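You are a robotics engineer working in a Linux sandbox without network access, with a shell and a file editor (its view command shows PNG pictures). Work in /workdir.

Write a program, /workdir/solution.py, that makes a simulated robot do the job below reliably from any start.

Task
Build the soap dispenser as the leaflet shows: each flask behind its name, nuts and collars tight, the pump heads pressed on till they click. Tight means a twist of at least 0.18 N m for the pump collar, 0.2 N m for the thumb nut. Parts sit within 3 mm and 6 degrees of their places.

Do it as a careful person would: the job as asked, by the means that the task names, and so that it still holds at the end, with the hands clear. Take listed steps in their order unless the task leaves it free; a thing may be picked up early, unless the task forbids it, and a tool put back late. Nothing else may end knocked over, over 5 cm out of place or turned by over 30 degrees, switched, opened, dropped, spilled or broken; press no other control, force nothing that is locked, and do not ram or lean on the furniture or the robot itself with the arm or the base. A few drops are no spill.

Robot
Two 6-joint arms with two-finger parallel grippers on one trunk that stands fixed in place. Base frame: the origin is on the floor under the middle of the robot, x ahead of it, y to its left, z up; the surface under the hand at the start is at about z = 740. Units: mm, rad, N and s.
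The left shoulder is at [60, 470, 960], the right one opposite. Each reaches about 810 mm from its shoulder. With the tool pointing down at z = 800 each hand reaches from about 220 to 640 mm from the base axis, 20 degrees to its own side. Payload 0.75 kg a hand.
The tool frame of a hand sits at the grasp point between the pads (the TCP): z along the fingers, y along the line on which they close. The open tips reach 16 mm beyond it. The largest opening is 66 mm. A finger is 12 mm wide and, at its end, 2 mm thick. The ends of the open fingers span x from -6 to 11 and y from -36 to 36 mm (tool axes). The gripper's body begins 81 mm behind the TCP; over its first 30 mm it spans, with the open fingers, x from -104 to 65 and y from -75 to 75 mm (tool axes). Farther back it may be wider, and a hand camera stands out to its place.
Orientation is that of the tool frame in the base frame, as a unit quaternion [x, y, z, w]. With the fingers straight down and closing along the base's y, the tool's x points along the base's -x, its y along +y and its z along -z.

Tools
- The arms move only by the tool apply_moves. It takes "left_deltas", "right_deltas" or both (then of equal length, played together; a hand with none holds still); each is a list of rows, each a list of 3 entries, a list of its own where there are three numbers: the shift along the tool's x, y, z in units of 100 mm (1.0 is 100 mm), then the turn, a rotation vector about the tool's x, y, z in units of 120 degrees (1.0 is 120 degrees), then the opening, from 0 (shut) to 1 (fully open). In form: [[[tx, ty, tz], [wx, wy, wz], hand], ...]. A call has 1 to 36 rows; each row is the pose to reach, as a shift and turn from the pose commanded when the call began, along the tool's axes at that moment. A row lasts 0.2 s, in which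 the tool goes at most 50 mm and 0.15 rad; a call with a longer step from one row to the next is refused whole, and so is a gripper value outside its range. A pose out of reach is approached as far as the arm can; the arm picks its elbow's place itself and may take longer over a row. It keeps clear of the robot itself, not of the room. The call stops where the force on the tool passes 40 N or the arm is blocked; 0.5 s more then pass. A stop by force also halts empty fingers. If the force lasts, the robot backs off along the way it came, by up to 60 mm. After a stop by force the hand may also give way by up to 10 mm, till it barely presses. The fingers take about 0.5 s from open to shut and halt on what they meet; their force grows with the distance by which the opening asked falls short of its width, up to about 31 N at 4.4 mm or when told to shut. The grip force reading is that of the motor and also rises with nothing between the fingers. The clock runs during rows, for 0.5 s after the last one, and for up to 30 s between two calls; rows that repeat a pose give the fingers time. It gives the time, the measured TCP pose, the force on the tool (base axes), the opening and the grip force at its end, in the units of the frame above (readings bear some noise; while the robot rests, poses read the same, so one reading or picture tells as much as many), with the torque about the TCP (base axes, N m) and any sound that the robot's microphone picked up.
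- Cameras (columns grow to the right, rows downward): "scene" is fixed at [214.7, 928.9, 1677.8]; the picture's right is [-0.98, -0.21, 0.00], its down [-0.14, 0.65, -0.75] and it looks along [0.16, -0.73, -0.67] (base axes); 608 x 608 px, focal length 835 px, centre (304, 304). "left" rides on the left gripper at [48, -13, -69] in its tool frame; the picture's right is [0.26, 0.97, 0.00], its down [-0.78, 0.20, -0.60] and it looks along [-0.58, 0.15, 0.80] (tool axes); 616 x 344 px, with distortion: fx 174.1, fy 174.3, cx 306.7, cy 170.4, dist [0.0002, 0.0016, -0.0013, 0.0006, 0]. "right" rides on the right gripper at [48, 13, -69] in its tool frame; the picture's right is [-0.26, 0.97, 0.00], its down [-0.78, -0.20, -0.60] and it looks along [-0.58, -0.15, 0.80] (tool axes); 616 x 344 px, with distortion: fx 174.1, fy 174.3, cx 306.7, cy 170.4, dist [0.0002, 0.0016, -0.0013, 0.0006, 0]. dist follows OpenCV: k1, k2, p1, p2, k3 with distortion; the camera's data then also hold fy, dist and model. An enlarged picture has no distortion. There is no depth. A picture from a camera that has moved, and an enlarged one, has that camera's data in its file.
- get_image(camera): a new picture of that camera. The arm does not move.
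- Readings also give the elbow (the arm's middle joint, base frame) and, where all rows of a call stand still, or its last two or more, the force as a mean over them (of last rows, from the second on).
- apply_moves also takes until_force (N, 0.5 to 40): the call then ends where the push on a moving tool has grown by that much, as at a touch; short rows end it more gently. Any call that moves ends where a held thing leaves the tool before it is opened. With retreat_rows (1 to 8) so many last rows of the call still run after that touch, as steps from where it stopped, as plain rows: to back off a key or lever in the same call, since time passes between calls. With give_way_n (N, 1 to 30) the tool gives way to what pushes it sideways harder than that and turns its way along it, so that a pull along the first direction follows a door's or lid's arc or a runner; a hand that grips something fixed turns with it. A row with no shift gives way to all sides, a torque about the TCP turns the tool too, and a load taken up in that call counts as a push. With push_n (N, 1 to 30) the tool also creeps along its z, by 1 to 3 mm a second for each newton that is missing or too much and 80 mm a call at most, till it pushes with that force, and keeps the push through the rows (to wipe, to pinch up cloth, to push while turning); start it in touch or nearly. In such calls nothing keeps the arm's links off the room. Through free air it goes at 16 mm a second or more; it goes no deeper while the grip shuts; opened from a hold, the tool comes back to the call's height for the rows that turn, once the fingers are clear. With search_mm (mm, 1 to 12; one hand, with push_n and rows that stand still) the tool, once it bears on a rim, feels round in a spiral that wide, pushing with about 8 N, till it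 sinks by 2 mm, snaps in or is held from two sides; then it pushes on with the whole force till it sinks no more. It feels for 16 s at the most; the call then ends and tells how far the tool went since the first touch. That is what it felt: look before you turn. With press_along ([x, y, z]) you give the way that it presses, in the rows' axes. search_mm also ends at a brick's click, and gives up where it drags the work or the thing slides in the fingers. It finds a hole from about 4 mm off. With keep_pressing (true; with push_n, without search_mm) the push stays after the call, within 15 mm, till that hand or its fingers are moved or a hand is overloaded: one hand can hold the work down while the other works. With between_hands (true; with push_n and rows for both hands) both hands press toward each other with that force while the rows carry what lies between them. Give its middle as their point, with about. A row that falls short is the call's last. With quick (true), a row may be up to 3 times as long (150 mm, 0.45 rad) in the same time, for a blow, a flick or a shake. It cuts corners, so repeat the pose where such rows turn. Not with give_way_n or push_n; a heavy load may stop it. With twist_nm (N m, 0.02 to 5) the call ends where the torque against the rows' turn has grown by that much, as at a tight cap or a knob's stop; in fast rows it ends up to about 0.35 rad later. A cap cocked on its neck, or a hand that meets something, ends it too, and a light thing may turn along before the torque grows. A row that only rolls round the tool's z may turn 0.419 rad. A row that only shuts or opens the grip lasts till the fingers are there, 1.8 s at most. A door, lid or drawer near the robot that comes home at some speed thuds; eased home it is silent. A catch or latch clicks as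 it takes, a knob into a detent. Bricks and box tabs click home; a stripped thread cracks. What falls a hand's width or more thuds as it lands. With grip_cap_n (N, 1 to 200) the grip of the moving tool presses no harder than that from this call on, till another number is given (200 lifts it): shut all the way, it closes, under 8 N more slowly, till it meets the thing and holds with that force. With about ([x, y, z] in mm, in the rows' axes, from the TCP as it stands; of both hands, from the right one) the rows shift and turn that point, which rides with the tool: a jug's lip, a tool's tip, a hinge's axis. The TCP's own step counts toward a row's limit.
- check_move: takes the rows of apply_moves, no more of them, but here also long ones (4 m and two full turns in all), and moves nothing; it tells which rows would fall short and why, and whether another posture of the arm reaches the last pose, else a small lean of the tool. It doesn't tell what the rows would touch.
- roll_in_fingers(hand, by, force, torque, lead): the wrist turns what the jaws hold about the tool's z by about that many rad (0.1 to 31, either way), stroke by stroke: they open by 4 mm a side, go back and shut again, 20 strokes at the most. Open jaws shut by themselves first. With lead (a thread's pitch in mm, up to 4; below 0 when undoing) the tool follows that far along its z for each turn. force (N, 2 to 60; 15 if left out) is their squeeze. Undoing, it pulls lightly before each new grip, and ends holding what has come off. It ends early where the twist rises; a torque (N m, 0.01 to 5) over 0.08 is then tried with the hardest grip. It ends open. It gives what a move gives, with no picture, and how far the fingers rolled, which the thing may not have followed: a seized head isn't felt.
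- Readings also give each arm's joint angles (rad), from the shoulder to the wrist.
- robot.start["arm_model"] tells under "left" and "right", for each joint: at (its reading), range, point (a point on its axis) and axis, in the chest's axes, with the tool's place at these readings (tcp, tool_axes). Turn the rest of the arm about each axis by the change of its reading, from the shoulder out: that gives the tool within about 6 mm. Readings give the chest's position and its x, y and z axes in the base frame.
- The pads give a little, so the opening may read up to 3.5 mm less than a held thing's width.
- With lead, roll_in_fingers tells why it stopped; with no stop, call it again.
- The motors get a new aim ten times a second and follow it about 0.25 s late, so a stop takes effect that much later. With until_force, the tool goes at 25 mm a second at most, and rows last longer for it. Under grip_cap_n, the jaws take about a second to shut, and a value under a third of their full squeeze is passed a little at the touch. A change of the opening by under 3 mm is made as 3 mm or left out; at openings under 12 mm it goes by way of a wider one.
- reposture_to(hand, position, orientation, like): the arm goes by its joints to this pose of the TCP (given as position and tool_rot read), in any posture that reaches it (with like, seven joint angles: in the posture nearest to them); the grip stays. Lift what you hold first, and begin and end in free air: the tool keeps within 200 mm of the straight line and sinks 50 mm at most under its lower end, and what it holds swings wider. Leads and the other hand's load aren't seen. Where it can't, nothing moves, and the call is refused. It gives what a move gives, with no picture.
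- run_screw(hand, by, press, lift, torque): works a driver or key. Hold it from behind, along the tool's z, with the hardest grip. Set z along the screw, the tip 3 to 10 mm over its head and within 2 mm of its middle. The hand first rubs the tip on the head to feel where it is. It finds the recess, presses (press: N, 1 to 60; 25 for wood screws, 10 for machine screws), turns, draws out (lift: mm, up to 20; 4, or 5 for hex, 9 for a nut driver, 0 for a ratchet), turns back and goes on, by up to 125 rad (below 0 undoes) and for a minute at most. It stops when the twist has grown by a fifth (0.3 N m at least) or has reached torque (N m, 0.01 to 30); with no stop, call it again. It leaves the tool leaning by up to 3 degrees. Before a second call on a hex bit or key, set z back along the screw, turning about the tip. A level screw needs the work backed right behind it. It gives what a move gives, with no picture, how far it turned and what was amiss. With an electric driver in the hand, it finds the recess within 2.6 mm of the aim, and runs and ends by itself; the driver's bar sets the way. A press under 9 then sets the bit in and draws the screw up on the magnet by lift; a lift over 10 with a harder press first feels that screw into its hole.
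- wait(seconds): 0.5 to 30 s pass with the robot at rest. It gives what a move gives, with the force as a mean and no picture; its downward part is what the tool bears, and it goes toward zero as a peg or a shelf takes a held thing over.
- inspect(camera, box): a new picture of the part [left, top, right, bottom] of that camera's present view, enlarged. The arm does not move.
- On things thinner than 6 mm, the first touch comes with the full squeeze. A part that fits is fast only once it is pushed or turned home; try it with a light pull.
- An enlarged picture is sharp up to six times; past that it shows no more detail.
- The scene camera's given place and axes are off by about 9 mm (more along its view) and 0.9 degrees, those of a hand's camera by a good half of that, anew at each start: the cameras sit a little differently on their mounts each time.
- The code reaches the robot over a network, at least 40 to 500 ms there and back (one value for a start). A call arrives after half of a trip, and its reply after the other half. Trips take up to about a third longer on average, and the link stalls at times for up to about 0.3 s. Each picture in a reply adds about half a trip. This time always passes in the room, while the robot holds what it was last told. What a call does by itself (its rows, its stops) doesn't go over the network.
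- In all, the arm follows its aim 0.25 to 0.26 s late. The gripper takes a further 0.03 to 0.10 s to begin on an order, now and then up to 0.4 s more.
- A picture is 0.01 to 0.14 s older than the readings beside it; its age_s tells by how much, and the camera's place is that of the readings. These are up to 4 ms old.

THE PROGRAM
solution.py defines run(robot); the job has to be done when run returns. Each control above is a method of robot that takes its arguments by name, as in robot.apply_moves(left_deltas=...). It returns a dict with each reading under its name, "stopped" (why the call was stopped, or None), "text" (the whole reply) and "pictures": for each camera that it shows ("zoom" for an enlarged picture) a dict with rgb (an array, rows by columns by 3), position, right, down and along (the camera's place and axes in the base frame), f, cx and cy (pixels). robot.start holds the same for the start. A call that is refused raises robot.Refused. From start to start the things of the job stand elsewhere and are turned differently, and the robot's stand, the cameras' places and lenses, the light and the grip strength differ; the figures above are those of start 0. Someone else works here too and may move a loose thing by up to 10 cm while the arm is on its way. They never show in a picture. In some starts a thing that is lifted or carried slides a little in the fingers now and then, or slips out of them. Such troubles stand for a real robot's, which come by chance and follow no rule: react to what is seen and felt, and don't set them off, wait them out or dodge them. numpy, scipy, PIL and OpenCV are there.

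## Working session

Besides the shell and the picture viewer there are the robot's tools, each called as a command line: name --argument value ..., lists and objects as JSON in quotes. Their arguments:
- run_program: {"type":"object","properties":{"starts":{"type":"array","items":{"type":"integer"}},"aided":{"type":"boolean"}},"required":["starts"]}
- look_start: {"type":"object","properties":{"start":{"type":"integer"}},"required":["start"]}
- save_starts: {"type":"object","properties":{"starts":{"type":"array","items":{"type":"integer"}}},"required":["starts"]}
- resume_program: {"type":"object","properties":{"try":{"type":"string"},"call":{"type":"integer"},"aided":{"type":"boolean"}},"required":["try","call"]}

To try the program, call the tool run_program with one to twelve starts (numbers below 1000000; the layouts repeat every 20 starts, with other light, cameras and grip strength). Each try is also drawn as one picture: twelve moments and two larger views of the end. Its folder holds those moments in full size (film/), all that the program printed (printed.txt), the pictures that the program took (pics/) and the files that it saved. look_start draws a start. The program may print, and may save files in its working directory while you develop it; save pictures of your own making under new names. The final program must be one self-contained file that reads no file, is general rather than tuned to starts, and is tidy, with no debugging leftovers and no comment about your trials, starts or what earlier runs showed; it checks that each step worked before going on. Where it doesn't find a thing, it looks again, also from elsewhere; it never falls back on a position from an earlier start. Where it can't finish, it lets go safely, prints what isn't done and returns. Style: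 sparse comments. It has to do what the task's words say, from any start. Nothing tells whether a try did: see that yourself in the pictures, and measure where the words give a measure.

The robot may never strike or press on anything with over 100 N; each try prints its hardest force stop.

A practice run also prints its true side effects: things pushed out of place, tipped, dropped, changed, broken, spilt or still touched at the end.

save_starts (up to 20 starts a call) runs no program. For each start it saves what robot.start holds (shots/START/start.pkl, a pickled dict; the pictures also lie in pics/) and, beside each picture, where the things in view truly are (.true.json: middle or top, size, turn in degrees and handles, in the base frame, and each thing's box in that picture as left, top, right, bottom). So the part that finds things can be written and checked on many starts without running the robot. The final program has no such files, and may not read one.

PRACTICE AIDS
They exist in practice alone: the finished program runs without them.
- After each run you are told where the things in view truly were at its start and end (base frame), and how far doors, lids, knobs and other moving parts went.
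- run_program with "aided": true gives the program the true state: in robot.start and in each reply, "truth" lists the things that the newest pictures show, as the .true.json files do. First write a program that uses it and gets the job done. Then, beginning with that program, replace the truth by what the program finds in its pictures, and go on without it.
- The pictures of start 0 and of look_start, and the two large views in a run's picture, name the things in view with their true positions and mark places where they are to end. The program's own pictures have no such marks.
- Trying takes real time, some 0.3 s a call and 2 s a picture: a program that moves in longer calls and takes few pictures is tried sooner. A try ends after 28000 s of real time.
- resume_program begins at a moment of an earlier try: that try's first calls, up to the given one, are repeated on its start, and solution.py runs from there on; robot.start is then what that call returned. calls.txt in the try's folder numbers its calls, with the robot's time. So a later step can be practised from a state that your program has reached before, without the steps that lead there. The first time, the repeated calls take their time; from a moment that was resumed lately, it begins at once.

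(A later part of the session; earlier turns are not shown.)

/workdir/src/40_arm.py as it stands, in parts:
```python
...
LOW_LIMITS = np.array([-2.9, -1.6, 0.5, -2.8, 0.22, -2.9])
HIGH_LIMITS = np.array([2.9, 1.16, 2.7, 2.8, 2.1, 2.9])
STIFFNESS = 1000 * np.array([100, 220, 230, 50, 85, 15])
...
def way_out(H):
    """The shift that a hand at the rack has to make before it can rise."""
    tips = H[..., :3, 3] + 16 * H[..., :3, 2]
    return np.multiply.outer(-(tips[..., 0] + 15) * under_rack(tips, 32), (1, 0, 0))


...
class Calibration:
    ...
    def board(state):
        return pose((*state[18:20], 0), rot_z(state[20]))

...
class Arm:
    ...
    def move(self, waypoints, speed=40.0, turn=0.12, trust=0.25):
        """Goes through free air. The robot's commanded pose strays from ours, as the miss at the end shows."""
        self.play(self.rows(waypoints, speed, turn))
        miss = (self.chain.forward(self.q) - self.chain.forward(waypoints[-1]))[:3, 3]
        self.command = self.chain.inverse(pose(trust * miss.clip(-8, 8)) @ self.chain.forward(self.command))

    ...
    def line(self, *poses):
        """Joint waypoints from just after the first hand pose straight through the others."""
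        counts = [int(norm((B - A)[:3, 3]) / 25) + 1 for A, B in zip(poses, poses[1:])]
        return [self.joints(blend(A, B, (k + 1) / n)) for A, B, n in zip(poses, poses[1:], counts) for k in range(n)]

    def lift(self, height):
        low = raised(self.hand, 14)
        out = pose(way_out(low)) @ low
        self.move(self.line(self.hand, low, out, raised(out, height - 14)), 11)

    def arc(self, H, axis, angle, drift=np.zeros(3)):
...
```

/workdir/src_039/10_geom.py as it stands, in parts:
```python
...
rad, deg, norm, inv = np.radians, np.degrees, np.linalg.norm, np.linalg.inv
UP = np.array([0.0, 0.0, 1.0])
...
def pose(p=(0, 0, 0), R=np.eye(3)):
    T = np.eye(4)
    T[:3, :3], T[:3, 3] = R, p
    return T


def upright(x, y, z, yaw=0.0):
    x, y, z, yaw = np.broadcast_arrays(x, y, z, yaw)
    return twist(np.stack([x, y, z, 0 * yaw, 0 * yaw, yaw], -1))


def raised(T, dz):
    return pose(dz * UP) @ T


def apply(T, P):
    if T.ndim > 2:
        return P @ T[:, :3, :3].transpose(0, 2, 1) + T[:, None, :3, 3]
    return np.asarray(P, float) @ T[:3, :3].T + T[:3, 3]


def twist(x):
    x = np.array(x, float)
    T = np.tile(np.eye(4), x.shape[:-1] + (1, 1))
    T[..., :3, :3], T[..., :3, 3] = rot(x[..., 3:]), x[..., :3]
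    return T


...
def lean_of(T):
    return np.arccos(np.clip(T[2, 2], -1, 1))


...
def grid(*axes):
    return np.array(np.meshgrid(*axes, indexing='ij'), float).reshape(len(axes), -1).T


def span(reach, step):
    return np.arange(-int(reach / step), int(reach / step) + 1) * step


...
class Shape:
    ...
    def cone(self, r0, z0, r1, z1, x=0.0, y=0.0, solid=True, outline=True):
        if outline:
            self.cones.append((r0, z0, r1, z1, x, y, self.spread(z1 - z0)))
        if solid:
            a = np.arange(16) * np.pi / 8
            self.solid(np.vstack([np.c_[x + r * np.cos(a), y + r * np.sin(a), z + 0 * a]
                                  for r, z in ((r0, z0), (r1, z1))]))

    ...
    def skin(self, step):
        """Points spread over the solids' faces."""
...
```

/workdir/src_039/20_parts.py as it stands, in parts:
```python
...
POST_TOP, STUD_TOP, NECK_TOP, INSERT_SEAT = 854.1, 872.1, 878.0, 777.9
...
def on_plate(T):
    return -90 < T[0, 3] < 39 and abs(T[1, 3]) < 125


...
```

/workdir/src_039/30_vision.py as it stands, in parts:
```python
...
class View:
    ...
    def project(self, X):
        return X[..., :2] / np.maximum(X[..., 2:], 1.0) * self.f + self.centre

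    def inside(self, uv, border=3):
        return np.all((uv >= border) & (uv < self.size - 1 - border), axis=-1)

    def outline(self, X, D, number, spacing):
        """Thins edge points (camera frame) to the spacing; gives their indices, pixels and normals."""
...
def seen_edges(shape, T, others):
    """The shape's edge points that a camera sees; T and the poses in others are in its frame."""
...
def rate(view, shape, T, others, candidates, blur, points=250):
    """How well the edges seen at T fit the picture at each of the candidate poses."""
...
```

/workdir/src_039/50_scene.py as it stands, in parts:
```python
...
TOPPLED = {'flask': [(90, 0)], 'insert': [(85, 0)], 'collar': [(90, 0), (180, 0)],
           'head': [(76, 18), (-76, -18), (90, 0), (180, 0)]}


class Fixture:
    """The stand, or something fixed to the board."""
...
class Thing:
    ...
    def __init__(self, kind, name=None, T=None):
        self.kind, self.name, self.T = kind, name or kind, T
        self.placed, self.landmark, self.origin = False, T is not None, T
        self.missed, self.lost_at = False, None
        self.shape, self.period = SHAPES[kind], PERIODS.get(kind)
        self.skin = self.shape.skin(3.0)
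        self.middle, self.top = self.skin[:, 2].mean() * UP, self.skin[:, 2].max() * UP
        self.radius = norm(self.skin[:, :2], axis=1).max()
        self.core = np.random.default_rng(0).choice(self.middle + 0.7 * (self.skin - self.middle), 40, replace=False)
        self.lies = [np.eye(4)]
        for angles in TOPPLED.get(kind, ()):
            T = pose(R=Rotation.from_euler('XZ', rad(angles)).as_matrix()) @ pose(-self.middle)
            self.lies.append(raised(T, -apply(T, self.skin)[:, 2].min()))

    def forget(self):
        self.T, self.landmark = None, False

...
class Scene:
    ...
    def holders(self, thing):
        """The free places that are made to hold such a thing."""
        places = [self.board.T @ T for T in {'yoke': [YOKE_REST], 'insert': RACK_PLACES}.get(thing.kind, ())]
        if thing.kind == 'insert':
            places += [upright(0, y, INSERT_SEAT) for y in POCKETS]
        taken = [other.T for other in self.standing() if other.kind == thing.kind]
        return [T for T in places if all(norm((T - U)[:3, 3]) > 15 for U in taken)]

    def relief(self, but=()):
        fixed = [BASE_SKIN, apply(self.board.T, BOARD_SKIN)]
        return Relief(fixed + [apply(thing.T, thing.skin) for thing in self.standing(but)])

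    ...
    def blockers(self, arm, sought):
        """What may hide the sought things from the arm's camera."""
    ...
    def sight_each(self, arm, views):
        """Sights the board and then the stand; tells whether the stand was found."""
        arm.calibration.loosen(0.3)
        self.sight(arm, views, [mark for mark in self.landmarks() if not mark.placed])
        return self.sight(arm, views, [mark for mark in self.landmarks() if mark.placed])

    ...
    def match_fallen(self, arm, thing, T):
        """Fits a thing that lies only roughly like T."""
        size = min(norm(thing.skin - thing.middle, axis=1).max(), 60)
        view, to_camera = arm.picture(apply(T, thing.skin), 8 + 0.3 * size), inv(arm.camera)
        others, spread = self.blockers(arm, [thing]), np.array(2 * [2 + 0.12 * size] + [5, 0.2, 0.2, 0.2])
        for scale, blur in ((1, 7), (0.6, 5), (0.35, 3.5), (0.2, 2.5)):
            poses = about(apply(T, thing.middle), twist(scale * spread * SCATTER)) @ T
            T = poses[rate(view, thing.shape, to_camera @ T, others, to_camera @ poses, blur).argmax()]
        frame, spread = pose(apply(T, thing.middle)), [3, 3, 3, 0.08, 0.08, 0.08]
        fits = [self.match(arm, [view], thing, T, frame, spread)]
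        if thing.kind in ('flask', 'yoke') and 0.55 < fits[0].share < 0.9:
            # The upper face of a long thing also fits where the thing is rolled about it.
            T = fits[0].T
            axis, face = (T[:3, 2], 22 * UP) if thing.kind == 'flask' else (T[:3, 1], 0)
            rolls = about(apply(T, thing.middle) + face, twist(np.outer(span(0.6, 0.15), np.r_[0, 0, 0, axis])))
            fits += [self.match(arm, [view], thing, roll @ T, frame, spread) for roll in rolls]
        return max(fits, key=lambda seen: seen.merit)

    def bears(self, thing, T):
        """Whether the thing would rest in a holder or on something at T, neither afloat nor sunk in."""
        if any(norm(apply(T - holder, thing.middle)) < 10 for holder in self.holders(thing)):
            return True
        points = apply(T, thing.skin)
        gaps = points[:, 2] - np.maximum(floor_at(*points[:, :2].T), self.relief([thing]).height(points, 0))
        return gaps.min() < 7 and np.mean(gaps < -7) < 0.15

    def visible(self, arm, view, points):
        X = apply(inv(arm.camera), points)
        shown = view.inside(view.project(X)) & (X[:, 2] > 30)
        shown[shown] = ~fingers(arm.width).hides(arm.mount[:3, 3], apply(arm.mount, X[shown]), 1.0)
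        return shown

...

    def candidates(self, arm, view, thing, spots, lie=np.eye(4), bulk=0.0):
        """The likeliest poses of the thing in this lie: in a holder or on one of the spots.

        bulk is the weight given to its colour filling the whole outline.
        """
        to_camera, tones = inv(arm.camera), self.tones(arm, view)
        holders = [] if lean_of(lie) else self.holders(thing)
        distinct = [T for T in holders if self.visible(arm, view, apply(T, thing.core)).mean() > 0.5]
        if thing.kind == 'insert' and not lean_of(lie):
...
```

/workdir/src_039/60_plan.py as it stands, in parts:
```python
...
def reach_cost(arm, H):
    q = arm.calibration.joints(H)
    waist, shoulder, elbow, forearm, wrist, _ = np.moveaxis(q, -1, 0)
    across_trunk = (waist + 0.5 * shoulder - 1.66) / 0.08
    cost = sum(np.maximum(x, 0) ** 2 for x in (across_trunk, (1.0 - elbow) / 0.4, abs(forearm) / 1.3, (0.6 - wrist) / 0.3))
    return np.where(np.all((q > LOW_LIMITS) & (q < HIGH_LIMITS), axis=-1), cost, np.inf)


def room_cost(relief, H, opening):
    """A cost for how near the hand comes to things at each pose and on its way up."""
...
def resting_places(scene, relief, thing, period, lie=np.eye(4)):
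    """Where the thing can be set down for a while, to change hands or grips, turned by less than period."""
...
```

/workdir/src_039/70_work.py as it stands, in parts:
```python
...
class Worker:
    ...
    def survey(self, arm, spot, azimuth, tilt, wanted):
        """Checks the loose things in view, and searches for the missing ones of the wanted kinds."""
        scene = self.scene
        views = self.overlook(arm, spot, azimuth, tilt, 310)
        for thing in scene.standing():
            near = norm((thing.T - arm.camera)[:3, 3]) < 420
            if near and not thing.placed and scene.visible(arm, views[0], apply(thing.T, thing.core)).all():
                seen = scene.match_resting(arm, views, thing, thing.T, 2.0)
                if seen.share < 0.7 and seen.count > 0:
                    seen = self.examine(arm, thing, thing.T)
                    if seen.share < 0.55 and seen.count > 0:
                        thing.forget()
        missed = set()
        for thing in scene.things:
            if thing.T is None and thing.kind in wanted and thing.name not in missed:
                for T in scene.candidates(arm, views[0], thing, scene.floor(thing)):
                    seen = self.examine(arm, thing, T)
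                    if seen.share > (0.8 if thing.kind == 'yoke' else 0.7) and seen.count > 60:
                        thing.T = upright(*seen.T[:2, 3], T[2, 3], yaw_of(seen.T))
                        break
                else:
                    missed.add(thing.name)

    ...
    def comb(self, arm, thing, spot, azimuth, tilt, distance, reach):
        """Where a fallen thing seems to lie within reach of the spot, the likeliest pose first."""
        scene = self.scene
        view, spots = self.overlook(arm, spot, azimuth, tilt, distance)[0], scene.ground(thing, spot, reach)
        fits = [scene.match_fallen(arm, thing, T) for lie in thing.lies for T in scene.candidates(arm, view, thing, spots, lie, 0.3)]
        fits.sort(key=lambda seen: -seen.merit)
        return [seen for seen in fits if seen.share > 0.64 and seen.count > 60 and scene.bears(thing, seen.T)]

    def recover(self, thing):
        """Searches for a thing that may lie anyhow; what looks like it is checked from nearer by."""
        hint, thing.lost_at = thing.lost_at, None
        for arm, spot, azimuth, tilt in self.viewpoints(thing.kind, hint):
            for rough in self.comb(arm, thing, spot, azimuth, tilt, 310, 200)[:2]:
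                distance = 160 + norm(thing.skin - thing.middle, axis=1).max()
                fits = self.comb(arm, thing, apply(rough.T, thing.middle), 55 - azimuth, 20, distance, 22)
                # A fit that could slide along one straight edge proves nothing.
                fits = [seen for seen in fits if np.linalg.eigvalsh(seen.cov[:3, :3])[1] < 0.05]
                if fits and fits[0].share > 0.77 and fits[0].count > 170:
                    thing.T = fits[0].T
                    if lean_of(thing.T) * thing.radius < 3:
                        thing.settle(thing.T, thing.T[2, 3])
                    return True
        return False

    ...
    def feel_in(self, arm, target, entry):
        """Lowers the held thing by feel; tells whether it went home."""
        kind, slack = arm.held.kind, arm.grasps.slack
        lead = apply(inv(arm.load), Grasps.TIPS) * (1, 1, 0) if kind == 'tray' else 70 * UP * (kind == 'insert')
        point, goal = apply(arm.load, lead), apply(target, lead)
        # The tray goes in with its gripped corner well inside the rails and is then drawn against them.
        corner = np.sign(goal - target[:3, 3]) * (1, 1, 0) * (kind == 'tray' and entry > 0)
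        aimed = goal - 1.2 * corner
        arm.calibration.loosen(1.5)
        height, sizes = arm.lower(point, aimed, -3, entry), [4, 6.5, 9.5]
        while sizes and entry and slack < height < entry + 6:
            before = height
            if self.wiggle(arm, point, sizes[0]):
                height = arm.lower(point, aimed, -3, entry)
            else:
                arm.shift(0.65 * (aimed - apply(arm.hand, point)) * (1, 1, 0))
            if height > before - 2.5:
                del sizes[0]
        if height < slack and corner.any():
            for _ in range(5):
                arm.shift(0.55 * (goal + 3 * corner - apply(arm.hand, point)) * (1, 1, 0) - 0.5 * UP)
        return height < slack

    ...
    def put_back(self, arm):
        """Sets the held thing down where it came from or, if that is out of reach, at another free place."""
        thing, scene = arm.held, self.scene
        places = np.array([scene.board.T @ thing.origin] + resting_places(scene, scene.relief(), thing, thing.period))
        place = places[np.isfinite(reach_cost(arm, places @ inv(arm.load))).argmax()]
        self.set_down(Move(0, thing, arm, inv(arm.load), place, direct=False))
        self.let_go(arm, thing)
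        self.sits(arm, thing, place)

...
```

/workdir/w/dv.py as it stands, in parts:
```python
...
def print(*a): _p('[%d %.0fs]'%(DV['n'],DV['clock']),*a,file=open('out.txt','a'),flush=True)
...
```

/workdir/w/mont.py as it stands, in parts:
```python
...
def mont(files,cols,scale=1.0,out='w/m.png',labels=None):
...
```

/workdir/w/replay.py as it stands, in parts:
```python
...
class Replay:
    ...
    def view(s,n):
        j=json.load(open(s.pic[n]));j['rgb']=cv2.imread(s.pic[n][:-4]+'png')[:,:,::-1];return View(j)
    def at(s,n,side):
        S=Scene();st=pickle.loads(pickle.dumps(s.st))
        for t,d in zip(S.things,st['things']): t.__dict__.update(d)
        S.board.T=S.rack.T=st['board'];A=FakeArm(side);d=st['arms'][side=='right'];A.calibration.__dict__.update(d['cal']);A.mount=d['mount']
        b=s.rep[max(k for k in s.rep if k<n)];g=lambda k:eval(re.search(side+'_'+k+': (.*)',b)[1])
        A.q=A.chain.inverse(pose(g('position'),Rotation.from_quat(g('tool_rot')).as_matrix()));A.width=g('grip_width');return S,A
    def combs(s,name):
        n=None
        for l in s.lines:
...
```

View /tmp/i1.png

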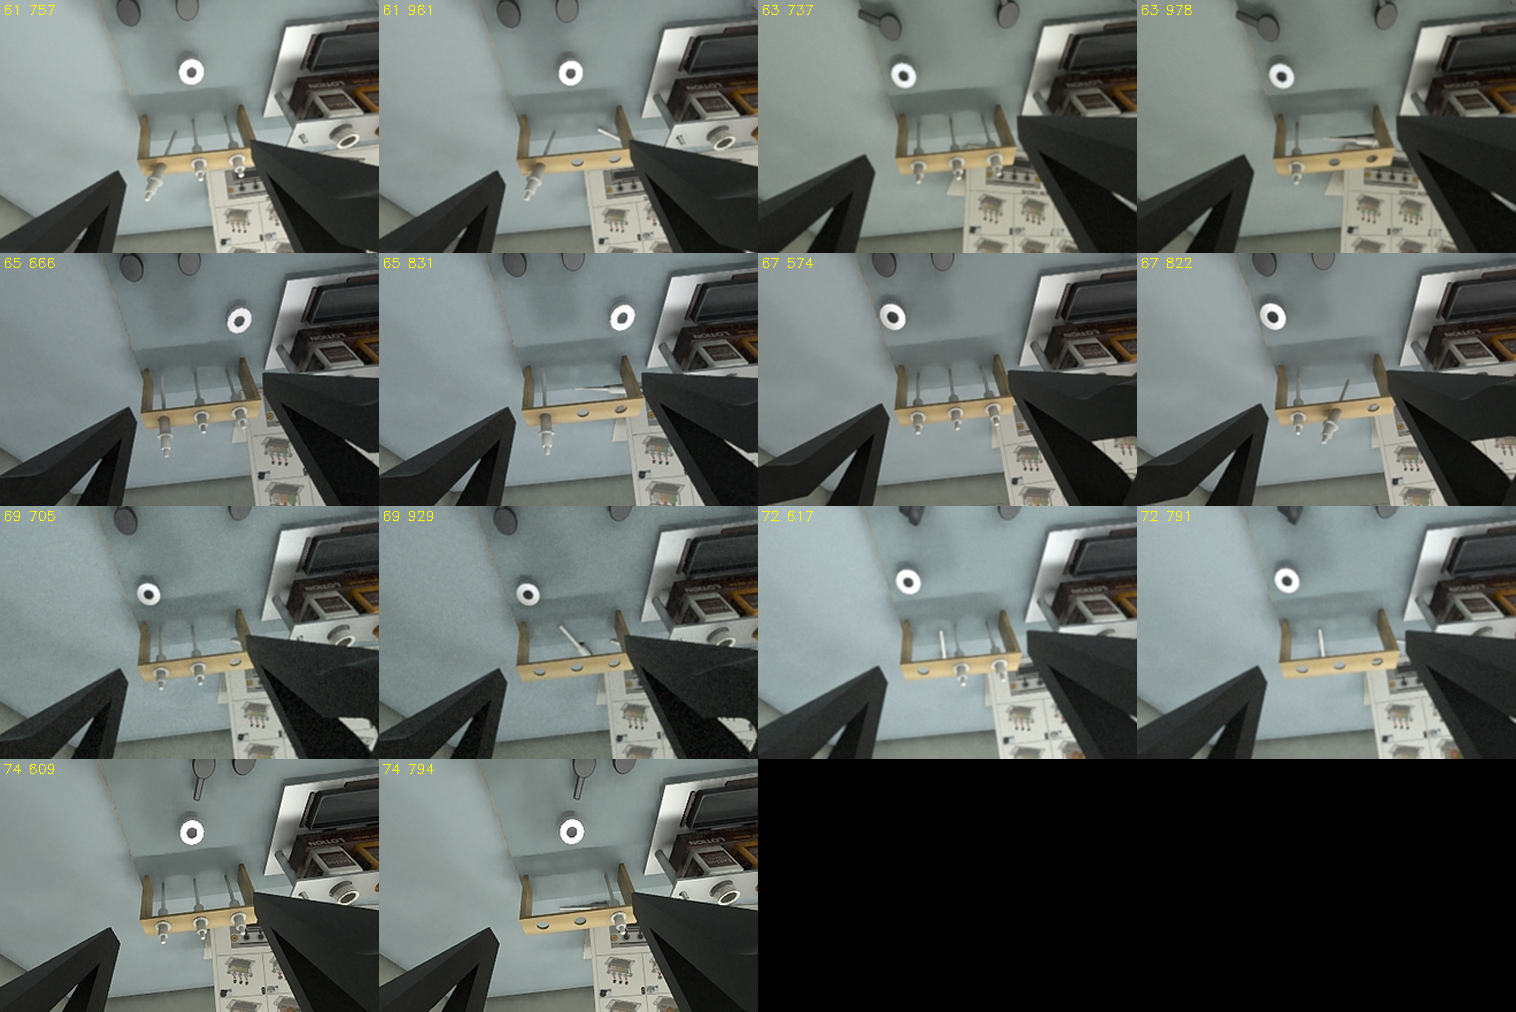

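```bash
cd /workdir && cat w/ed.py; sed -n 60,149p src/30_vision.py; grep -n "def " src/10_geom.py | head -30
```

```text
import re
def sub(f,a,b):
    s=open(f).read();assert s.count(a)==1,(f,a,s.count(a));open(f,'w').write(s.replace(a,b))
def cut(f,a,b,new):
    s=open(f).read();i=s.index(a);j=s.index(b,i) if b else len(s);open(f,'w').write(s[:i]+new+s[j:])
def S(f,a,b): sub('/workdir/src/'+f,a,b)
def C(f,a,b,new): cut('/workdir/src/'+f,a,b,new)
                layers.append(np.minimum(e * max(1, 0.8 * blur), 0.6))
            self.fields[blur] = np.array(layers, np.float32)
        return self.fields[blur]


def seen_edges(shape, T, others):
    """The shape's edge points that a camera sees; T and the poses in others are in its frame."""
    eye = inv(T)[:3, 3]
    P, D, number = shape.edges(eye)
    keep = np.flatnonzero(~shape.hides(eye, P, -0.25))
    for other, place, grow in others:
        back = inv(place)
        keep = keep[~other.hides(back[:3, 3], apply(back @ T, P[keep]), grow)]
    return P[keep], D[keep], number[keep]


def rate(view, shape, T, others, candidates, blur, points=250):
    """How well the edges seen at T fit the picture at each of the candidate poses."""
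    P, D, number = seen_edges(shape, T, others)
    keep = view.outline(apply(T, P), D @ T[:3, :3].T, number, 2.0)[0]
    if len(keep) < 6:
        return np.zeros(len(candidates))
    keep = keep[np.linspace(0, len(keep) - 1, min(points, len(keep))).astype(int)]
    P, D, field = P[keep].astype(np.float32), D[keep].astype(np.float32), view.field(blur)
    scores = []
    for k in range(0, len(candidates), 1000):
        C = candidates[k:k + 1000].astype(np.float32)
        R = C[:, :3, :3].transpose(0, 2, 1)
        X = P @ R + C[:, None, :3, 3]
        uv = view.project(X)
        along = view.project(X + D @ R) - uv
        layer = np.round(np.arctan2(along[..., 0], -along[..., 1]) * 8 / np.pi).astype(int) % 8
        ok = view.inside(uv, 1) & (X[..., 2] > 15)
        u, v = np.moveaxis(np.where(ok[..., None], uv + 0.5, 0).astype(int), 2, 0)
        scores.append((field[layer, v, u] * ok).mean(1))
    return np.concatenate(scores)


class Fit:
    """A pose in the camera's frame, with the share and count of edge points found and the uncertainty."""

    def __init__(self, T, share, count, cov):
        self.T, self.share, self.count, self.cov, self.merit = T, share, count, cov, share ** 3 * count


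def fit(views, shape, T, others, frame, spread, reaches, prior=None):
    """Moves the shape onto the pictures' edges.

    The six degrees of freedom are those of frame; spread gives their deviations or covariance about prior.
    reaches are the search distances in turn, in pixels of the whole picture.
    """
    to_frame = inv(frame)
    prior = T if prior is None else prior
    stiff = inv(spread if np.ndim(spread) == 2 else np.diag(np.square(spread)))
    for turn, reach in enumerate(reaches):
        if turn % 3 == 0:
            P, D, number = seen_edges(shape, T, others)
        X = apply(T, P)
        sets, taken = [], np.zeros(len(P), bool)
        for view in sorted(views, key=lambda v: -v.f):
            keep, uv, normal = view.outline(X, D @ T[:3, :3].T, number, 4.0)
            fresh = ~taken[keep]
            taken |= view.inside(view.project(X), 8)
            if fresh.any():
                wide = max(reach * view.f / 175, 1.6)
                sets.append((view, P[keep[fresh]], uv[fresh], normal[fresh], wide,
                             *view.crossings(uv[fresh], normal[fresh], int(wide + 1.5))))
        if not sets:
            return Fit(T, 0.0, 0, inv(stiff))
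        for narrow in (0.7, 0.5, 0.4, 0.33):
            H, b = stiff.copy(), -stiff @ untwist(to_frame @ T @ inv(prior) @ frame)
            found = total = 0
            for view, points, uv, normal, wide, offset, strength in sets:
                X = apply(T, points)
                scale = view.f / X[:, 2]
                miss = offset - np.einsum('ij,ij->i', view.project(X) - uv, normal)[:, None]
                floor = np.hypot(0.5, 0.12 * scale)
                window = np.maximum(wide * narrow, floor)[:, None]
                merit = np.sqrt(np.minimum(strength, 0.1) * 10) * np.exp(-0.5 * (miss / window) ** 2)
                best = np.arange(len(X)), merit.argmax(1)
                miss, weight = miss[best], merit[best] / (8 * floor ** 2)
                g = np.c_[normal, -np.einsum('ij,ij->i', normal, X[:, :2]) / X[:, 2]] * scale[:, None]
                g = g @ frame[:3, :3]
                J = np.c_[g, np.cross(apply(to_frame, X), g)]
                H += J.T @ (J * weight[:, None])
                b += J.T @ (weight * miss)
                found += np.sum((weight > 0) & (np.abs(miss) < 2 * floor))
                total += len(X)
            T = frame @ twist(np.linalg.solve(H, b)) @ to_frame @ T
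    return Fit(T, found / total, found, inv(H))
21:def rot(v):
25:def rotvec(R):
29:def rot_y(a):
34:def rot_z(a):
39:def pose(p=(0, 0, 0), R=np.eye(3)):
45:def upright(x, y, z, yaw=0.0):
50:def raised(T, dz):
54:def apply(T, P):
60:def twist(x):
67:def untwist(T):
71:def about(point, motion):
75:def blend(A, B, s):
80:def yaw_of(T):
84:def azimuth_of(H):
88:def lean_of(T):
92:def wrap(a, period=2 * np.pi):
96:def grid(*axes):
100:def span(reach, step):
109:    def __init__(self, step):
113:    def spread(self, length):
117:    def line(self, a, b, face=(0, 0, 0)):
123:    def frame(self, x0, x1, y0, y1, z, cut=0.0, lip=0):
129:    def ring(self, r, z, x=0.0, y=0.0, face=(0, 0, 0)):
135:    def solid(self, corners):
141:    def block(self, x0, x1, y0, y1, z0, z1):
144:    def box(self, x0, x1, y0, y1, z0, z1, solid=True):
153:    def cone(self, r0, z0, r1, z1, x=0.0, y=0.0, solid=True, outline=True):
161:    def corners(self):
164:    def edges(self, eye):
177:    def hides(self, eye, P, grow):
```

```bash
cd /workdir && cat > /tmp/ed1.py <<'E'
exec(open('/workdir/w/ed.py').read())
S('40_arm.py',"2.7, 2.8, 2.1, 2.9]","2.7, 2.8, 1.98, 2.9]")
S('40_arm.py','''    def lift(self, height):
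        low = raised(self.hand, 14)
        out = pose(way_out(low)) @ low
        self.move(self.line(self.hand, low, out, raised(out, height - 14)), 11)
''','''    def lift(self, height, way=UP):
        low = pose(14 * way) @ self.hand
        out = pose(way_out(low)) @ low
        self.move(self.line(self.hand, low, out, pose((height - 14) * way) @ out), 11)
''')
S('50_scene.py','''        self.radius = norm(self.skin[:, :2], axis=1).max()
''','''        self.radius, self.size = norm(self.skin[:, :2], axis=1).max(), norm(self.skin - self.middle, axis=1).max()
''')
S('50_scene.py','''        size = min(norm(thing.skin - thing.middle, axis=1).max(), 60)
''','''        size = min(thing.size, 60)
''')
S('50_scene.py','''           'head': [(76, 18), (-76, -18), (90, 0), (180, 0)]}
''','''           'head': [(76, 18), (-76, -18), (90, 0), (180, 0)]}
# How an insert may hang cocked in a hole, caught on its cone.
COCKED = pose(99.6 * UP) @ twist(grid([0], [0], (-4, 0), span(0.45, 0.05), span(0.45, 0.05), [0])) @ pose(-70 * UP)
''')
S('50_scene.py','''        if any(norm(apply(T - holder, thing.middle)) < 10 for holder in self.holders(thing)):
''','''        if any(norm(apply(T - holder, thing.middle)) < 10 + 25 * (thing.kind == 'insert') for holder in self.holders(thing)):
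''')
S('50_scene.py','''    def candidates(self, arm''','''    def cocked(self, arm, view, thing):
        """For an insert, its likeliest pose if it has caught in each of the free holes in view."""
        holes = [T for T in self.holders(thing) if thing.kind == 'insert' and self.visible(arm, view, apply(T, thing.core)).any()]
        others, found = self.blockers(arm, [thing]), []
        for hole in holes:
            C = inv(arm.camera) @ hole @ COCKED
            found.append(hole @ COCKED[rate(view, thing.shape, inv(arm.camera) @ raised(hole, 28), others, C, 1.3).argmax()])
        return found

    def candidates(self, arm''')
S('70_work.py','''        fits = [scene.match_fallen(arm, thing, T) for lie in thing.lies for T in scene.candidates(arm, view, thing, spots, lie, 0.3)]
''','''        poses = [T for lie in thing.lies for T in scene.candidates(arm, view, thing, spots, lie, 0.3)]
        fits = [scene.match_fallen(arm, thing, T) for T in poses + scene.cocked(arm, view, thing)]
''')
S('70_work.py','''                distance = 160 + norm(thing.skin - thing.middle, axis=1).max()
                fits = self.comb(arm, thing, apply(rough.T, thing.middle), 55 - azimuth, 20, distance, 22)
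''','''                fits = self.comb(arm, thing, apply(rough.T, thing.middle), 55 - azimuth, 20, 160 + thing.size, 22)
''')
S('70_work.py','''fits[0].share > 0.77 and fits[0].count > 170:''','''fits[0].share > 0.77 and fits[0].count > (130 if fits[0].share > 0.88 else 170):''')
S('70_work.py','''lean_of(thing.T) * thing.radius < 3''','''lean_of(thing.T) * thing.size < 3''')
S('70_work.py','''        thing.forget()
        arm.lift(arm.grasps.clear)
''','''        way = thing.T[:3, 2] if thing.kind == 'insert' and lean_of(thing.T) < 0.6 else UP
        thing.forget()
        arm.lift(arm.grasps.clear, way)
''')
S('70_work.py','''        kind, slack = arm.held.kind, arm.grasps.slack
''','''        kind, slack = arm.held.kind, arm.grasps.slack if entry else 6
''')
S('70_work.py','''        thing, scene = arm.held, self.scene
        places = np.array([scene.board.T @ thing.origin] + resting_places(scene, scene.relief(), thing, thing.period))
        place = places[np.isfinite(reach_cost(arm, places @ inv(arm.load))).argmax()]
''','''        thing, relief = arm.held, self.scene.relief()
        places = np.array([self.scene.board.T @ thing.origin] + resting_places(self.scene, relief, thing, thing.period))
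        H = places @ inv(arm.load)
        place = places[(2 * np.isinf(reach_cost(arm, H)) + np.isinf(room_cost(relief, H, arm.grasps.opening))).argmin()]
''')
S('70_work.py','if that is out of reach, at another free place','if the hand cannot get there, at another free place')
E
python3 /tmp/ed1.py && python3 w/build.py && cat > /tmp/i2.py <<'E'
import sys
exec(open('/workdir/w/replay.py').read())
for s in (61,65,67,63,74):
    R=Replay('runs/040_start%d'%s)
    drops=[int(l[1:].split()[0]) for l in R.lines if 'DROPPED TEXT insert' in l]
    C=list(R.combs('insert'))
    n0=drops[s==67];k={61:2,65:2,67:1,63:0,74:2}[s]
    for c in [c for c in C if c[0]>n0 and c[1]=='right'][:4]:
        S,A=R.at(c[0],'right');V=[R.view(c[0]-1),R.view(c[0])]
        th=S.things[5+k];th.forget()
        if s==67: S.things[5].forget()
        S.sight_each(A,V);A.picture=lambda *a:V[1]
        out=[]
        for T in S.cocked(A,V[0],th):
            f=S.match_fallen(A,th,T);out.append('%.2f/%d %s L%.0f>%.0f b%d'%(f.share,f.count,np.round(apply(f.T,th.middle)),deg(lean_of(T)),deg(lean_of(f.T)),S.bears(th,f.T)))
        print(s,c[0],c[2],' | '.join(out))
E
python3 /tmp/i2.py
```

```text
61 757 [ -20. -245.  790.] 0.62/16 [  37. -306.  859.] L15>50 b1 | 0.00/0 [  0.  54. 888.] L31>41 b1 | 0.00/0 [ -0.  -6. 888.] L28>40 b1 | 0.82/14 [ -5. -60. 874.] L26>44 b1
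61 768 [ -60. -280.  770.] 0.42/32 [  18. -303.  856.] L20>29 b1 | 0.00/0 [ -0. -66. 888.] L33>43 b1
61 777 [-130. -240.  760.] 0.00/0 [  35. -305.  870.] L17>27 b1
61 785 [-150.  -30.  760.] 0.00/0 [  38. -307.  866.] L24>25 b1 | 0.00/0 [  4.  54. 888.] L26>24 b1 | 0.00/0 [ -1.  -1. 888.] L28>40 b1 | 0.00/0 [  5. -65. 888.] L25>17 b1
65 666 [ -20. -245.  790.] 0.65/31 [  30. -300.  842.] L14>3 b1 | 0.00/0 [ -1.  61. 887.] L36>46 b1 | 0.00/0 [ -1.   1. 887.] L36>46 b1 | 0.00/0 [ -1. -59. 887.] L36>46 b1
65 675 [ -60. -280.  770.] 0.78/36 [  31. -300.  853.] L14>7 b1 | 0.00/0 [ -1.  55. 888.] L31>43 b1 | 0.00/0 [ -0.  -1. 892.] L22>33 b1 | 0.00/0 [  2. -66. 888.] L26>32 b1
65 685 [ -1.9 -62.3 861.2] 0.91/79 [  39. -306.  855.] L17>20 b1 | 0.69/77 [ -8.  53. 878.] L34>36 b1 | 0.77/86 [ -8.  -2. 877.] L28>34 b1 | 0.75/80 [ -7. -61. 877.] L26>31 b1
65 692 [-130. -240.  760.] 0.00/0 [  33. -302.  866.] L21>34 b1
67 822 [ -20. -245.  790.] 0.42/34 [  31. -195.  848.] L22>40 b1 | 0.50/32 [  32. -249.  851.] L22>45 b1 | 0.00/0 [ -1.  61. 887.] L36>46 b1 | 0.00/0 [ -1.   1. 887.] L36>46 b1 | 0.00/0 [ -1. -59. 887.] L36>46 b1
67 831 [ -60. -280.  770.] 0.94/15 [  12. -172.  849.] L9>3 b1 | 0.80/16 [  19. -249.  857.] L24>31 b1 | 0.00/0 [  1.  -2. 889.] L9>22 b1 | 0.00/0 [  4. -66. 888.] L28>27 b1
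67 841 [-130. -240.  760.] 0.00/0 [  34. -194.  866.] L22>35 b1 | 0.00/0 [  36. -251.  866.] L21>29 b1
67 850 [-150.  -30.  760.] 0.00/0 [  6.  56. 888.] L24>14 b1 | 0.00/0 [  6.  -2. 892.] L26>13 b0 | 0.00/0 [  4. -62. 889.] L12>2 b1
63 737 [ -20. -245.  790.] 0.77/51 [  33. -193.  838.] L8>13 b1 | 0.00/0 [ -1.  61. 887.] L36>46 b1 | 0.00/0 [ -1.   1. 887.] L36>46 b1 | 0.00/0 [ -1. -59. 887.] L36>46 b1
63 745 [  34.4 -192.2  835.6] 0.50/55 [  38. -190.  859.] L34>44 b1 | 0.00/0 [ -1. -59. 887.] L36>46 b1
63 753 [ -60. -280.  770.] 0.78/7 [  37. -185.  854.] L6>6 b1 | 0.00/0 [ -1.  55. 888.] L33>45 b1 | 0.00/0 [ -0.  -0. 892.] L26>37 b1 | 0.00/0 [ -0. -66. 892.] L33>43 b1
63 763 [  37.5 -189.4  832.4] 0.50/48 [  39. -193.  852.] L26>35 b1 | 0.00/0 [ -1.  54. 888.] L32>44 b1 | 1.00/1 [ -0.  -2. 884.] L27>36 b1 | 0.69/109 [ -6. -70. 876.] L33>32 b1
74 609 [ -20. -245.  790.] 0.83/49 [  19. -297.  850.] L6>3 b1 | 0.00/0 [  0.  54. 888.] L31>41 b1 | 0.00/0 [  6.  -5. 892.] L29>20 b0 | 0.50/1 [ -4. -59. 885.] L36>42 b1
74 620 [  35.3 -300.1  834.1] 0.58/61 [  39. -298.  854.] L31>38 b1 | 0.00/0 [ -1. -59. 887.] L36>46 b1
74 628 [ -60. -280.  770.] 0.72/23 [  34. -300.  859.] L3>13 b1 | 0.00/0 [  2. -59. 888.] L26>27 b1
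74 637 [  36.4 -298.9  833.4] 0.68/56 [  44. -302.  847.] L26>36 b1 | 0.00/0 [ -1.   1. 887.] L36>46 b1 | 0.00/0 [ -1. -66. 888.] L34>46 b1
```

```bash
cd /workdir && cat > /tmp/i2.py <<'E'
import sys
exec(open('/workdir/w/replay.py').read())
sys.path.insert(0,'w');from mont import mont
ims=[];lab=[]
def ov(view,shape,T,others):
    im=(255*(view.rgb[:,:,::-1]/255.)**.8).astype('uint8').copy()
    P,D,n=seen_edges(shape,T,others)
    for u,v in np.round(view.outline(apply(T,P),D@T[:3,:3].T,n,4)[1]).astype(int): im[v:v+2,u:u+2]=(0,0,255)
    return im
for s in (61,65,67,63,74):
    R=Replay('runs/040_start%d'%s)
    drops=[int(l[1:].split()[0]) for l in R.lines if 'DROPPED TEXT insert' in l]
    C=list(R.combs('insert'))
    n0=drops[s==67];k={61:2,65:2,67:1,63:0,74:2}[s]
    for c in [c for c in C if c[0]>n0 and c[1]=='right'][:4]:
        S,A=R.at(c[0],'right');V=[R.view(c[0]-1),R.view(c[0])]
        th=S.things[5+k];th.forget()
        if s==67: S.things[5].T=upright(0,60,INSERT_SEAT);S.things[5].landmark=False
        S.sight_each(A,V);n=c[0]+1
        while n in R.pic: V.append(R.view(n));n+=1
        def pic(P,m):
            A.v=max(V,key=lambda v:v.f*v.inside(v.project(apply(inv(A.camera),P))).mean()**6);return A.v
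        A.picture=pic
        out=[]
        for j,T in enumerate(S.cocked(A,V[0],th)):
            f=S.match_fallen(A,th,T);out.append('%.2f/%d %s L%.0f>%.0f b%d'%(f.share,f.count,np.round(apply(f.T,th.middle)),deg(lean_of(T)),deg(lean_of(f.T)),S.bears(th,f.T)))
            if j==0 and s in(61,65,67): ims.append(ov(A.v,th.shape,inv(A.camera)@f.T,S.blockers(A,[th])));lab.append('%d %d'%(s,c[0]))
        print(s,c[0],c[2],' | '.join(out))
mont(ims,3,0.75,'/tmp/i1.png',lab)
E
python3 /tmp/i2.py | cut -c1-150
```

```text
61 757 [ -20. -245.  790.] 0.93/158 [  37. -303.  859.] L15>19 b1 | 0.55/127 [  2.  55. 874.] L31>62 b1 | 0.58/133 [  2.  -7. 874.] L28>58 b1 | 0.38/7
61 768 [ -60. -280.  770.] 0.89/106 [  35. -302.  860.] L20>19 b1 | 0.66/58 [-17. -85. 877.] L33>48 b0
61 777 [-130. -240.  760.] 0.95/161 [  38. -304.  859.] L17>19 b1
61 785 [-150.  -30.  760.] 0.95/157 [  36. -303.  860.] L24>19 b1 | 0.50/64 [  1.  39. 876.] L26>40 b1 | 0.54/60 [  5.  -3. 867.] L28>52 b1 | 0.54/100
65 666 [ -20. -245.  790.] 0.90/147 [  33. -299.  861.] L14>19 b1 | 0.37/62 [-24.  57. 869.] L36>53 b1 | 0.53/8 [ -6.   3. 885.] L36>50 b1 | 0.00/0 [ 
65 675 [ -60. -280.  770.] 0.84/142 [  30. -302.  867.] L14>12 b1 | 0.65/24 [  1.  45. 874.] L31>59 b1 | 0.55/34 [ -3.   1. 876.] L22>50 b1 | 0.66/95 
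65 685 [ -1.9 -62.3 861.2] 0.92/177 [  35. -299.  859.] L17>18 b1 | 0.67/152 [ -3.  52. 878.] L34>43 b1 | 0.72/163 [ -7.  -1. 877.] L28>35 b1 | 0.73/1
65 692 [-130. -240.  760.] 0.50/70 [  14. -297.  866.] L21>34 b0
67 822 [ -20. -245.  790.] 0.25/45 [  36. -190.  853.] L22>11 b1 | 0.88/146 [  36. -247.  859.] L22>23 b1 | 0.00/0 [ -1.   1. 887.] L36>46 b1 | 0.00/0
67 831 [ -60. -280.  770.] 0.49/83 [  44. -172.  857.] L9>31 b1 | 0.88/161 [  34. -248.  862.] L24>23 b1 | 0.00/0 [ -7.   2. 876.] L9>8 b1 | 0.62/70 [
67 841 [-130. -240.  760.] 0.31/41 [  29. -199.  857.] L22>55 b1 | 0.94/161 [  35. -247.  859.] L21>23 b1
67 850 [-150.  -30.  760.] 0.58/93 [  7.  20. 882.] L26>25 b1 | 0.48/109 [-18. -80. 884.] L12>28 b0
63 737 [ -20. -245.  790.] 0.96/163 [  33. -193.  838.] L8>1 b1 | 0.00/0 [ -1.  61. 887.] L36>46 b1 | 0.00/0 [ -1.   1. 887.] L36>46 b1 | 0.00/0 [ -1.
63 745 [  34.4 -192.2  835.6] 0.47/103 [  39. -193.  866.] L34>47 b1 | 0.00/0 [ -1. -59. 887.] L36>46 b1
63 753 [ -60. -280.  770.] 0.68/112 [  20. -206.  854.] L6>6 b1 | 0.00/0 [ -7.  61. 886.] L33>39 b1 | 0.72/29 [ -4.  13. 877.] L26>41 b1 | 0.52/63 [ -
63 763 [  37.5 -189.4  832.4] 0.44/88 [  43. -193.  856.] L26>46 b1 | 0.52/125 [  2.  52. 874.] L32>54 b1 | 0.52/113 [ -0.  36. 869.] L27>26 b1 | 0.61
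74 609 [ -20. -245.  790.] 0.56/109 [  12. -296.  858.] L6>7 b1 | 0.59/137 [ -1.  53. 875.] L31>60 b1 | 0.25/30 [  0.  -5. 867.] L29>4 b1 | 0.49/115 [
74 620 [  35.3 -300.1  834.1] 0.50/106 [  45. -298.  850.] L31>45 b1 | 0.00/0 [ -1. -59. 887.] L36>46 b1
74 628 [ -60. -280.  770.] 0.76/149 [  18. -306.  854.] L3>5 b1 | 0.00/0 [ -9. -29. 880.] L26>21 b0
74 637 [  36.4 -298.9  833.4] 0.96/181 [  29. -300.  845.] L26>4 b1 | 0.62/16 [ -2.   5. 887.] L36>50 b1 | 0.56/136 [  0. -70. 876.] L34>54 b1
```

View /tmp/i1.png

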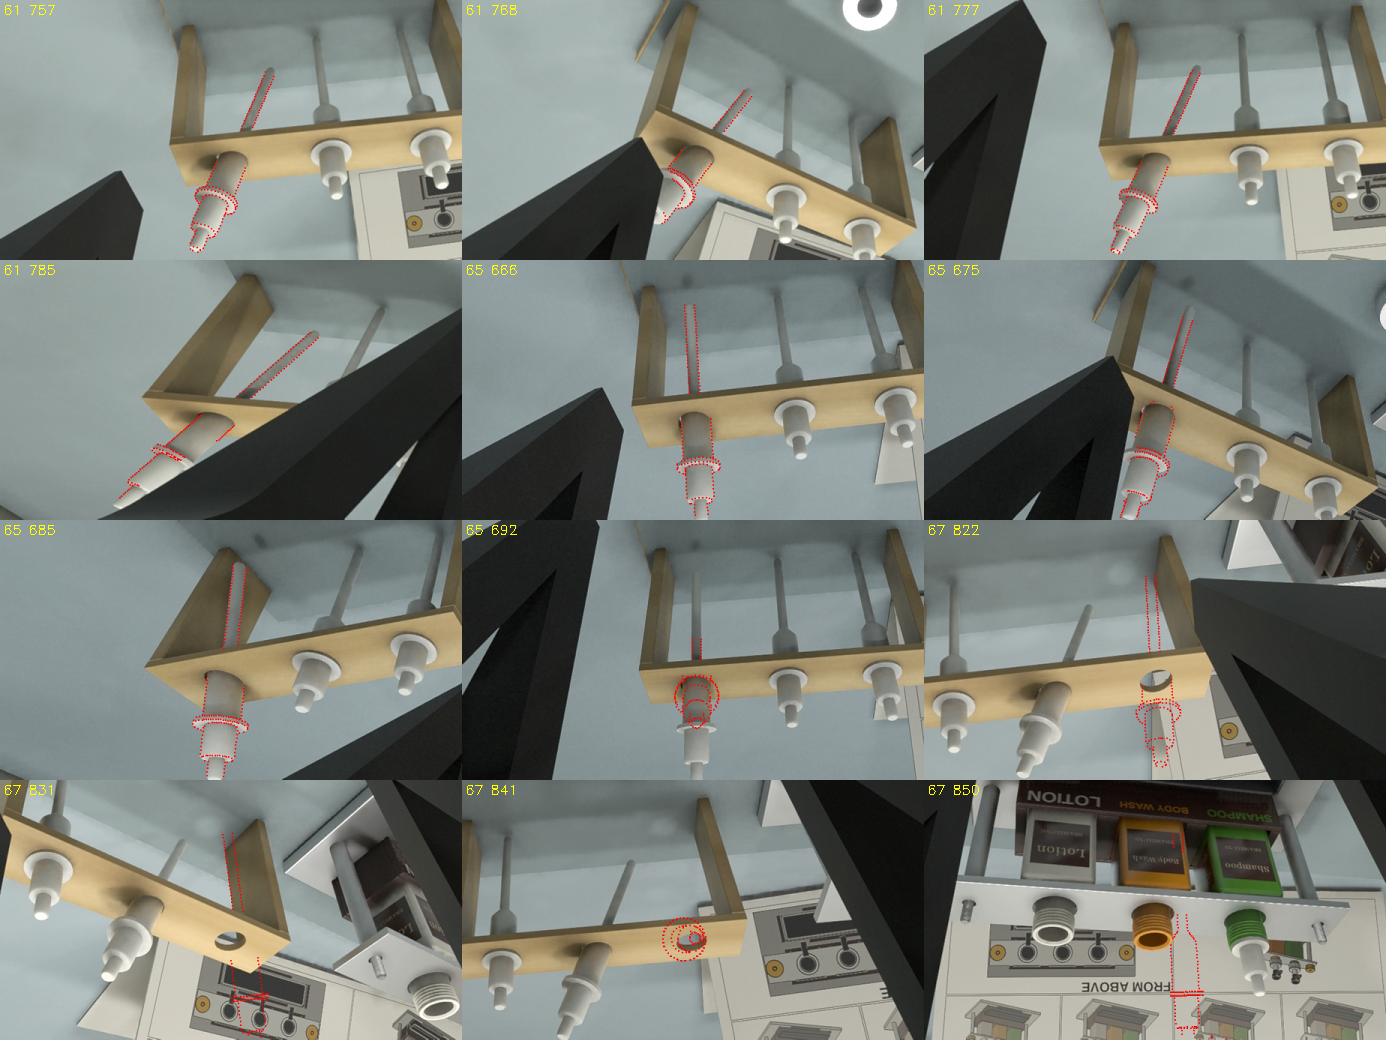

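```bash
cd /workdir && cat > /tmp/ed2.py <<'E'
exec(open('/workdir/w/ed.py').read())
S('50_scene.py','''        if any(norm(apply(T - holder, thing.middle)) < 10 + 25 * (thing.kind == 'insert') for holder in self.holders(thing)):
''','''        play = 32 if thing.kind == 'insert' and 0.2 < lean_of(T) < 0.5 and not on_plate(T) else 10
        if any(norm(apply(T - holder, thing.middle)) < play for holder in self.holders(thing)):
''')
C('50_scene.py','    def cocked(self','    def candidates(self','''    def cocked(self, arm, view, thing):
        """For an insert, its likeliest pose if it has caught in each free hole of the rack."""
        to_camera, others, found = inv(arm.camera), self.blockers(arm, [thing]), []
        for hole in self.holders(thing):
            if thing.kind == 'insert' and not on_plate(hole) and self.visible(arm, view, apply(hole, thing.core)).any():
                score = rate(view, thing.shape, to_camera @ raised(hole, 28), others, to_camera @ hole @ COCKED, 1.3)
                found.append(hole @ COCKED[score.argmax()])
        return found

''')
E
python3 /tmp/ed2.py && python3 w/build.py && cat w/mock.py | head -60; cat /tmp/r4.py; tail -22 w/dv.py
```

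```text
# offline smoke test of solution.py: perfect kinematic arm, vision stubbed. usage: mock.py layout
import sys,pickle,os,json,time
import numpy as np
lay=int(sys.argv[1]);os.makedirs('/tmp/mock',exist_ok=True);os.chdir('/tmp/mock');os.system('rm -f /tmp/mock/*')
L={};exec(open('/workdir/w/lib.py').read(),L)
exec(compile(open('/workdir/solution.py').read(),'solution.py','exec'))
st=pickle.load(open(f'/workdir/shots/{lay}/start.pkl','rb'));B=L['board0'](L['truth0'](lay));PARTS=L['named0'](lay)
class Mock:
    class Refused(Exception): pass
    def __init__(s):
        s.start=st;s.r=dict(st);s.t=0;s.tw=0;s.floor=None;s.want=20
        s.cmd={k:pose(st[k+'_position'],Rotation.from_quat(st[k+'_tool_rot']).as_matrix()) for k in('left','right')}
    def inspect(s,camera,box): s.t+=.15;return {'pictures':{'zoom':st['pictures'][camera]},'text':''}
    def apply_moves(s,**k):
        sd='left' if 'left_deltas' in k else 'right';rows=k[sd+'_deltas'];json.dumps(k);assert 1<=len(rows)<=36
        P=[np.eye(4)]+[twist(np.r_[np.array(r[0])*100,np.array(r[1])*rad(120)]) for r in rows]
        for a,b in zip(P,P[1:]):
            d=untwist(inv(a)@b);assert norm(d[:3])<=50 and norm(d[3:])<=.15,d
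        assert all(0<=r[2]<=1 for r in rows)
        T=s.cmd[sd]=s.cmd[sd]@P[-1];s.t+=.2*len(rows)+.7;r=s.r=dict(s.r);r['stopped']=None;r['text']='';r['clock']=s.t
        if s.floor: T=raised(T,max(0,s.floor(T)))
        if 'twist_nm' in k:
            s.tw+=1
            if s.tw%8 in(6,7,0): r['stopped']='twist';r['text']='torque grew'
        if 'push' in os.environ.get('M','')+'push' and getattr(s,'pushing',0): r['text']='heard: snap'
        r[sd+'_position']=list(T[:3,3]);r[sd+'_tool_rot']=list(Rotation.from_matrix(T[:3,:3]).as_quat());r[sd+'_grip_width']=max(66*rows[-1][2],s.want-1.5)
        return r
M=Mock()
def cal(self,arm):
    arm.calibration=Calibration(arm.chain,B);self.view_from(arm,(-40,0,770),25,20,370);return True
Worker.calibrate=cal
Scene.sight=lambda *a:True
Scene.match=lambda self,arm,views,thing,T,*a,**k:Fit(T,1.0,200,np.eye(6)*1e-4)
def sv(self,arm,spot,az,tilt,wanted):
    self.view_from(arm,spot,az,tilt,310)
    for t in self.scene.things:
        if t.T is None and t.kind in wanted and not any(a.held is t for a in self.arms):
            for i,(n,k,T) in enumerate(PARTS):
                if k==t.kind and (k!='flask' or n==t.name): t.T=T;PARTS.pop(i);break
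Worker.survey=sv
_tk=Worker.reach_for
def tk(self,m): M.want=GRASPS[m.thing.kind].width;M.pushing=0;return _tk(self,m)
Worker.reach_for=tk
_sk=Arm.lower
def sk(arm,point,goal,least,*a,**k):
    M.k=getattr(M,'k',0)+1;blk=8*(least<0 and os.environ.get('BLOCK')==arm.held.kind and M.k%16<9)
    M.floor=lambda T:goal[2]+blk-apply(T@HAND_IN_TOOL,point)[2]
    try: return _sk(arm,point,goal,least,*a,**k)
    finally: M.floor=None;M.cmd[arm.side]=arm.chain.forward(arm.q);arm.command=arm.q.copy()
Arm.lower=sk
_st=Arm.strain
def stn(self,*a): M.pushing=1;return _st(self,*a)*0
Arm.strain=stn
t0=time.time();run(M);sys.stdout.write('sim %.0f s, cpu %.0f s\n'%(M.t,time.time()-t0))
if os.path.exists('out.txt'): os.system('grep -A25 Traceback out.txt; tail -%s out.txt | cut -c1-200'%(sys.argv[2] if len(sys.argv)>2 else 2))
exec(open('/workdir/w/lib.py').read())
st=pickle.load(open('/workdir/runs/029_start97/ck_set_flasks.pkl','rb'));S=Scene()
for t,d in zip(S.things,st['things']): t.__dict__.update(d)
arms=[FakeArm('left'),FakeArm('right')]
for a,d in zip(arms,st['arms']): a.calibration.__dict__.update(d['cal'])
th=S.things[4];tl=lambda H:deg(np.arctan2(-H[2,0],-H[2,2]))
for x,y,z,yaw,lean in((-73,-5,782,0,0),(-77,0,781,0,0),(-45,0,781,0,0),(-85,0,775,0,0)):
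    th.T=upright(x,y,z,rad(yaw))@twist([0,0,0,rad(lean),0,0]);t0=time.time();m=plan(S,arms,[th],upright(0,0,POST_TOP))
    print(x,y,m and (round(m.cost,1),m.arm.side,m.direct,apply(m.grasp,Grasps.TIPS).round(),round(tl(th.T@m.grasp)),m.target[:3,3]),round(time.time()-t0))
    W.seats={W.scene.things[i]:T for i,T in st['seats'].items()}
    for t,d in zip(W.scene.things,st['things']): t.__dict__.update(d)
    for side,d in zip(('left','right'),st['arms']):
        A=Arm.__new__(Arm);A.robot,A.side,A.chain=robot,side,Chain(side);A.__dict__.update(d)
        A.held=None if d['held'] is None else W.scene.things[d['held']]
        A.calibration=Calibration(A.chain,np.eye(4));A.calibration.__dict__.update(d['cal'])
        A.lens=View.__new__(View);A.lens.f,A.lens.centre=d['lens'];A.reply=robot.start;W.arms.append(A)
    W.left,W.right=W.arms;W.active=st['active'] and getattr(W,st['active']);return W
def steps(W,skip=()):
    S=W.steps();names=[f.__name__ for _,f in S]
    for _,f in S[names.index(DV['tag'])+1 if 'tag' in DV else 0:]:
        if f.__name__ in skip: continue
        try: f()
        except Trouble as t:
            print('STEP FAILED',f.__name__,t)
            W.give_up();return
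        checkpoint(W,f.__name__)
def main(W): steps(W)
def run(robot):
    try: main(worker(robot))
    except Exception: print(traceback.format_exc())
    print('END real %.0f'%(time.time()-DV['t0']),'moves %.0f pics %.0f'%(DV.get('apply_moves',0),DV.get('inspect',0)))
```

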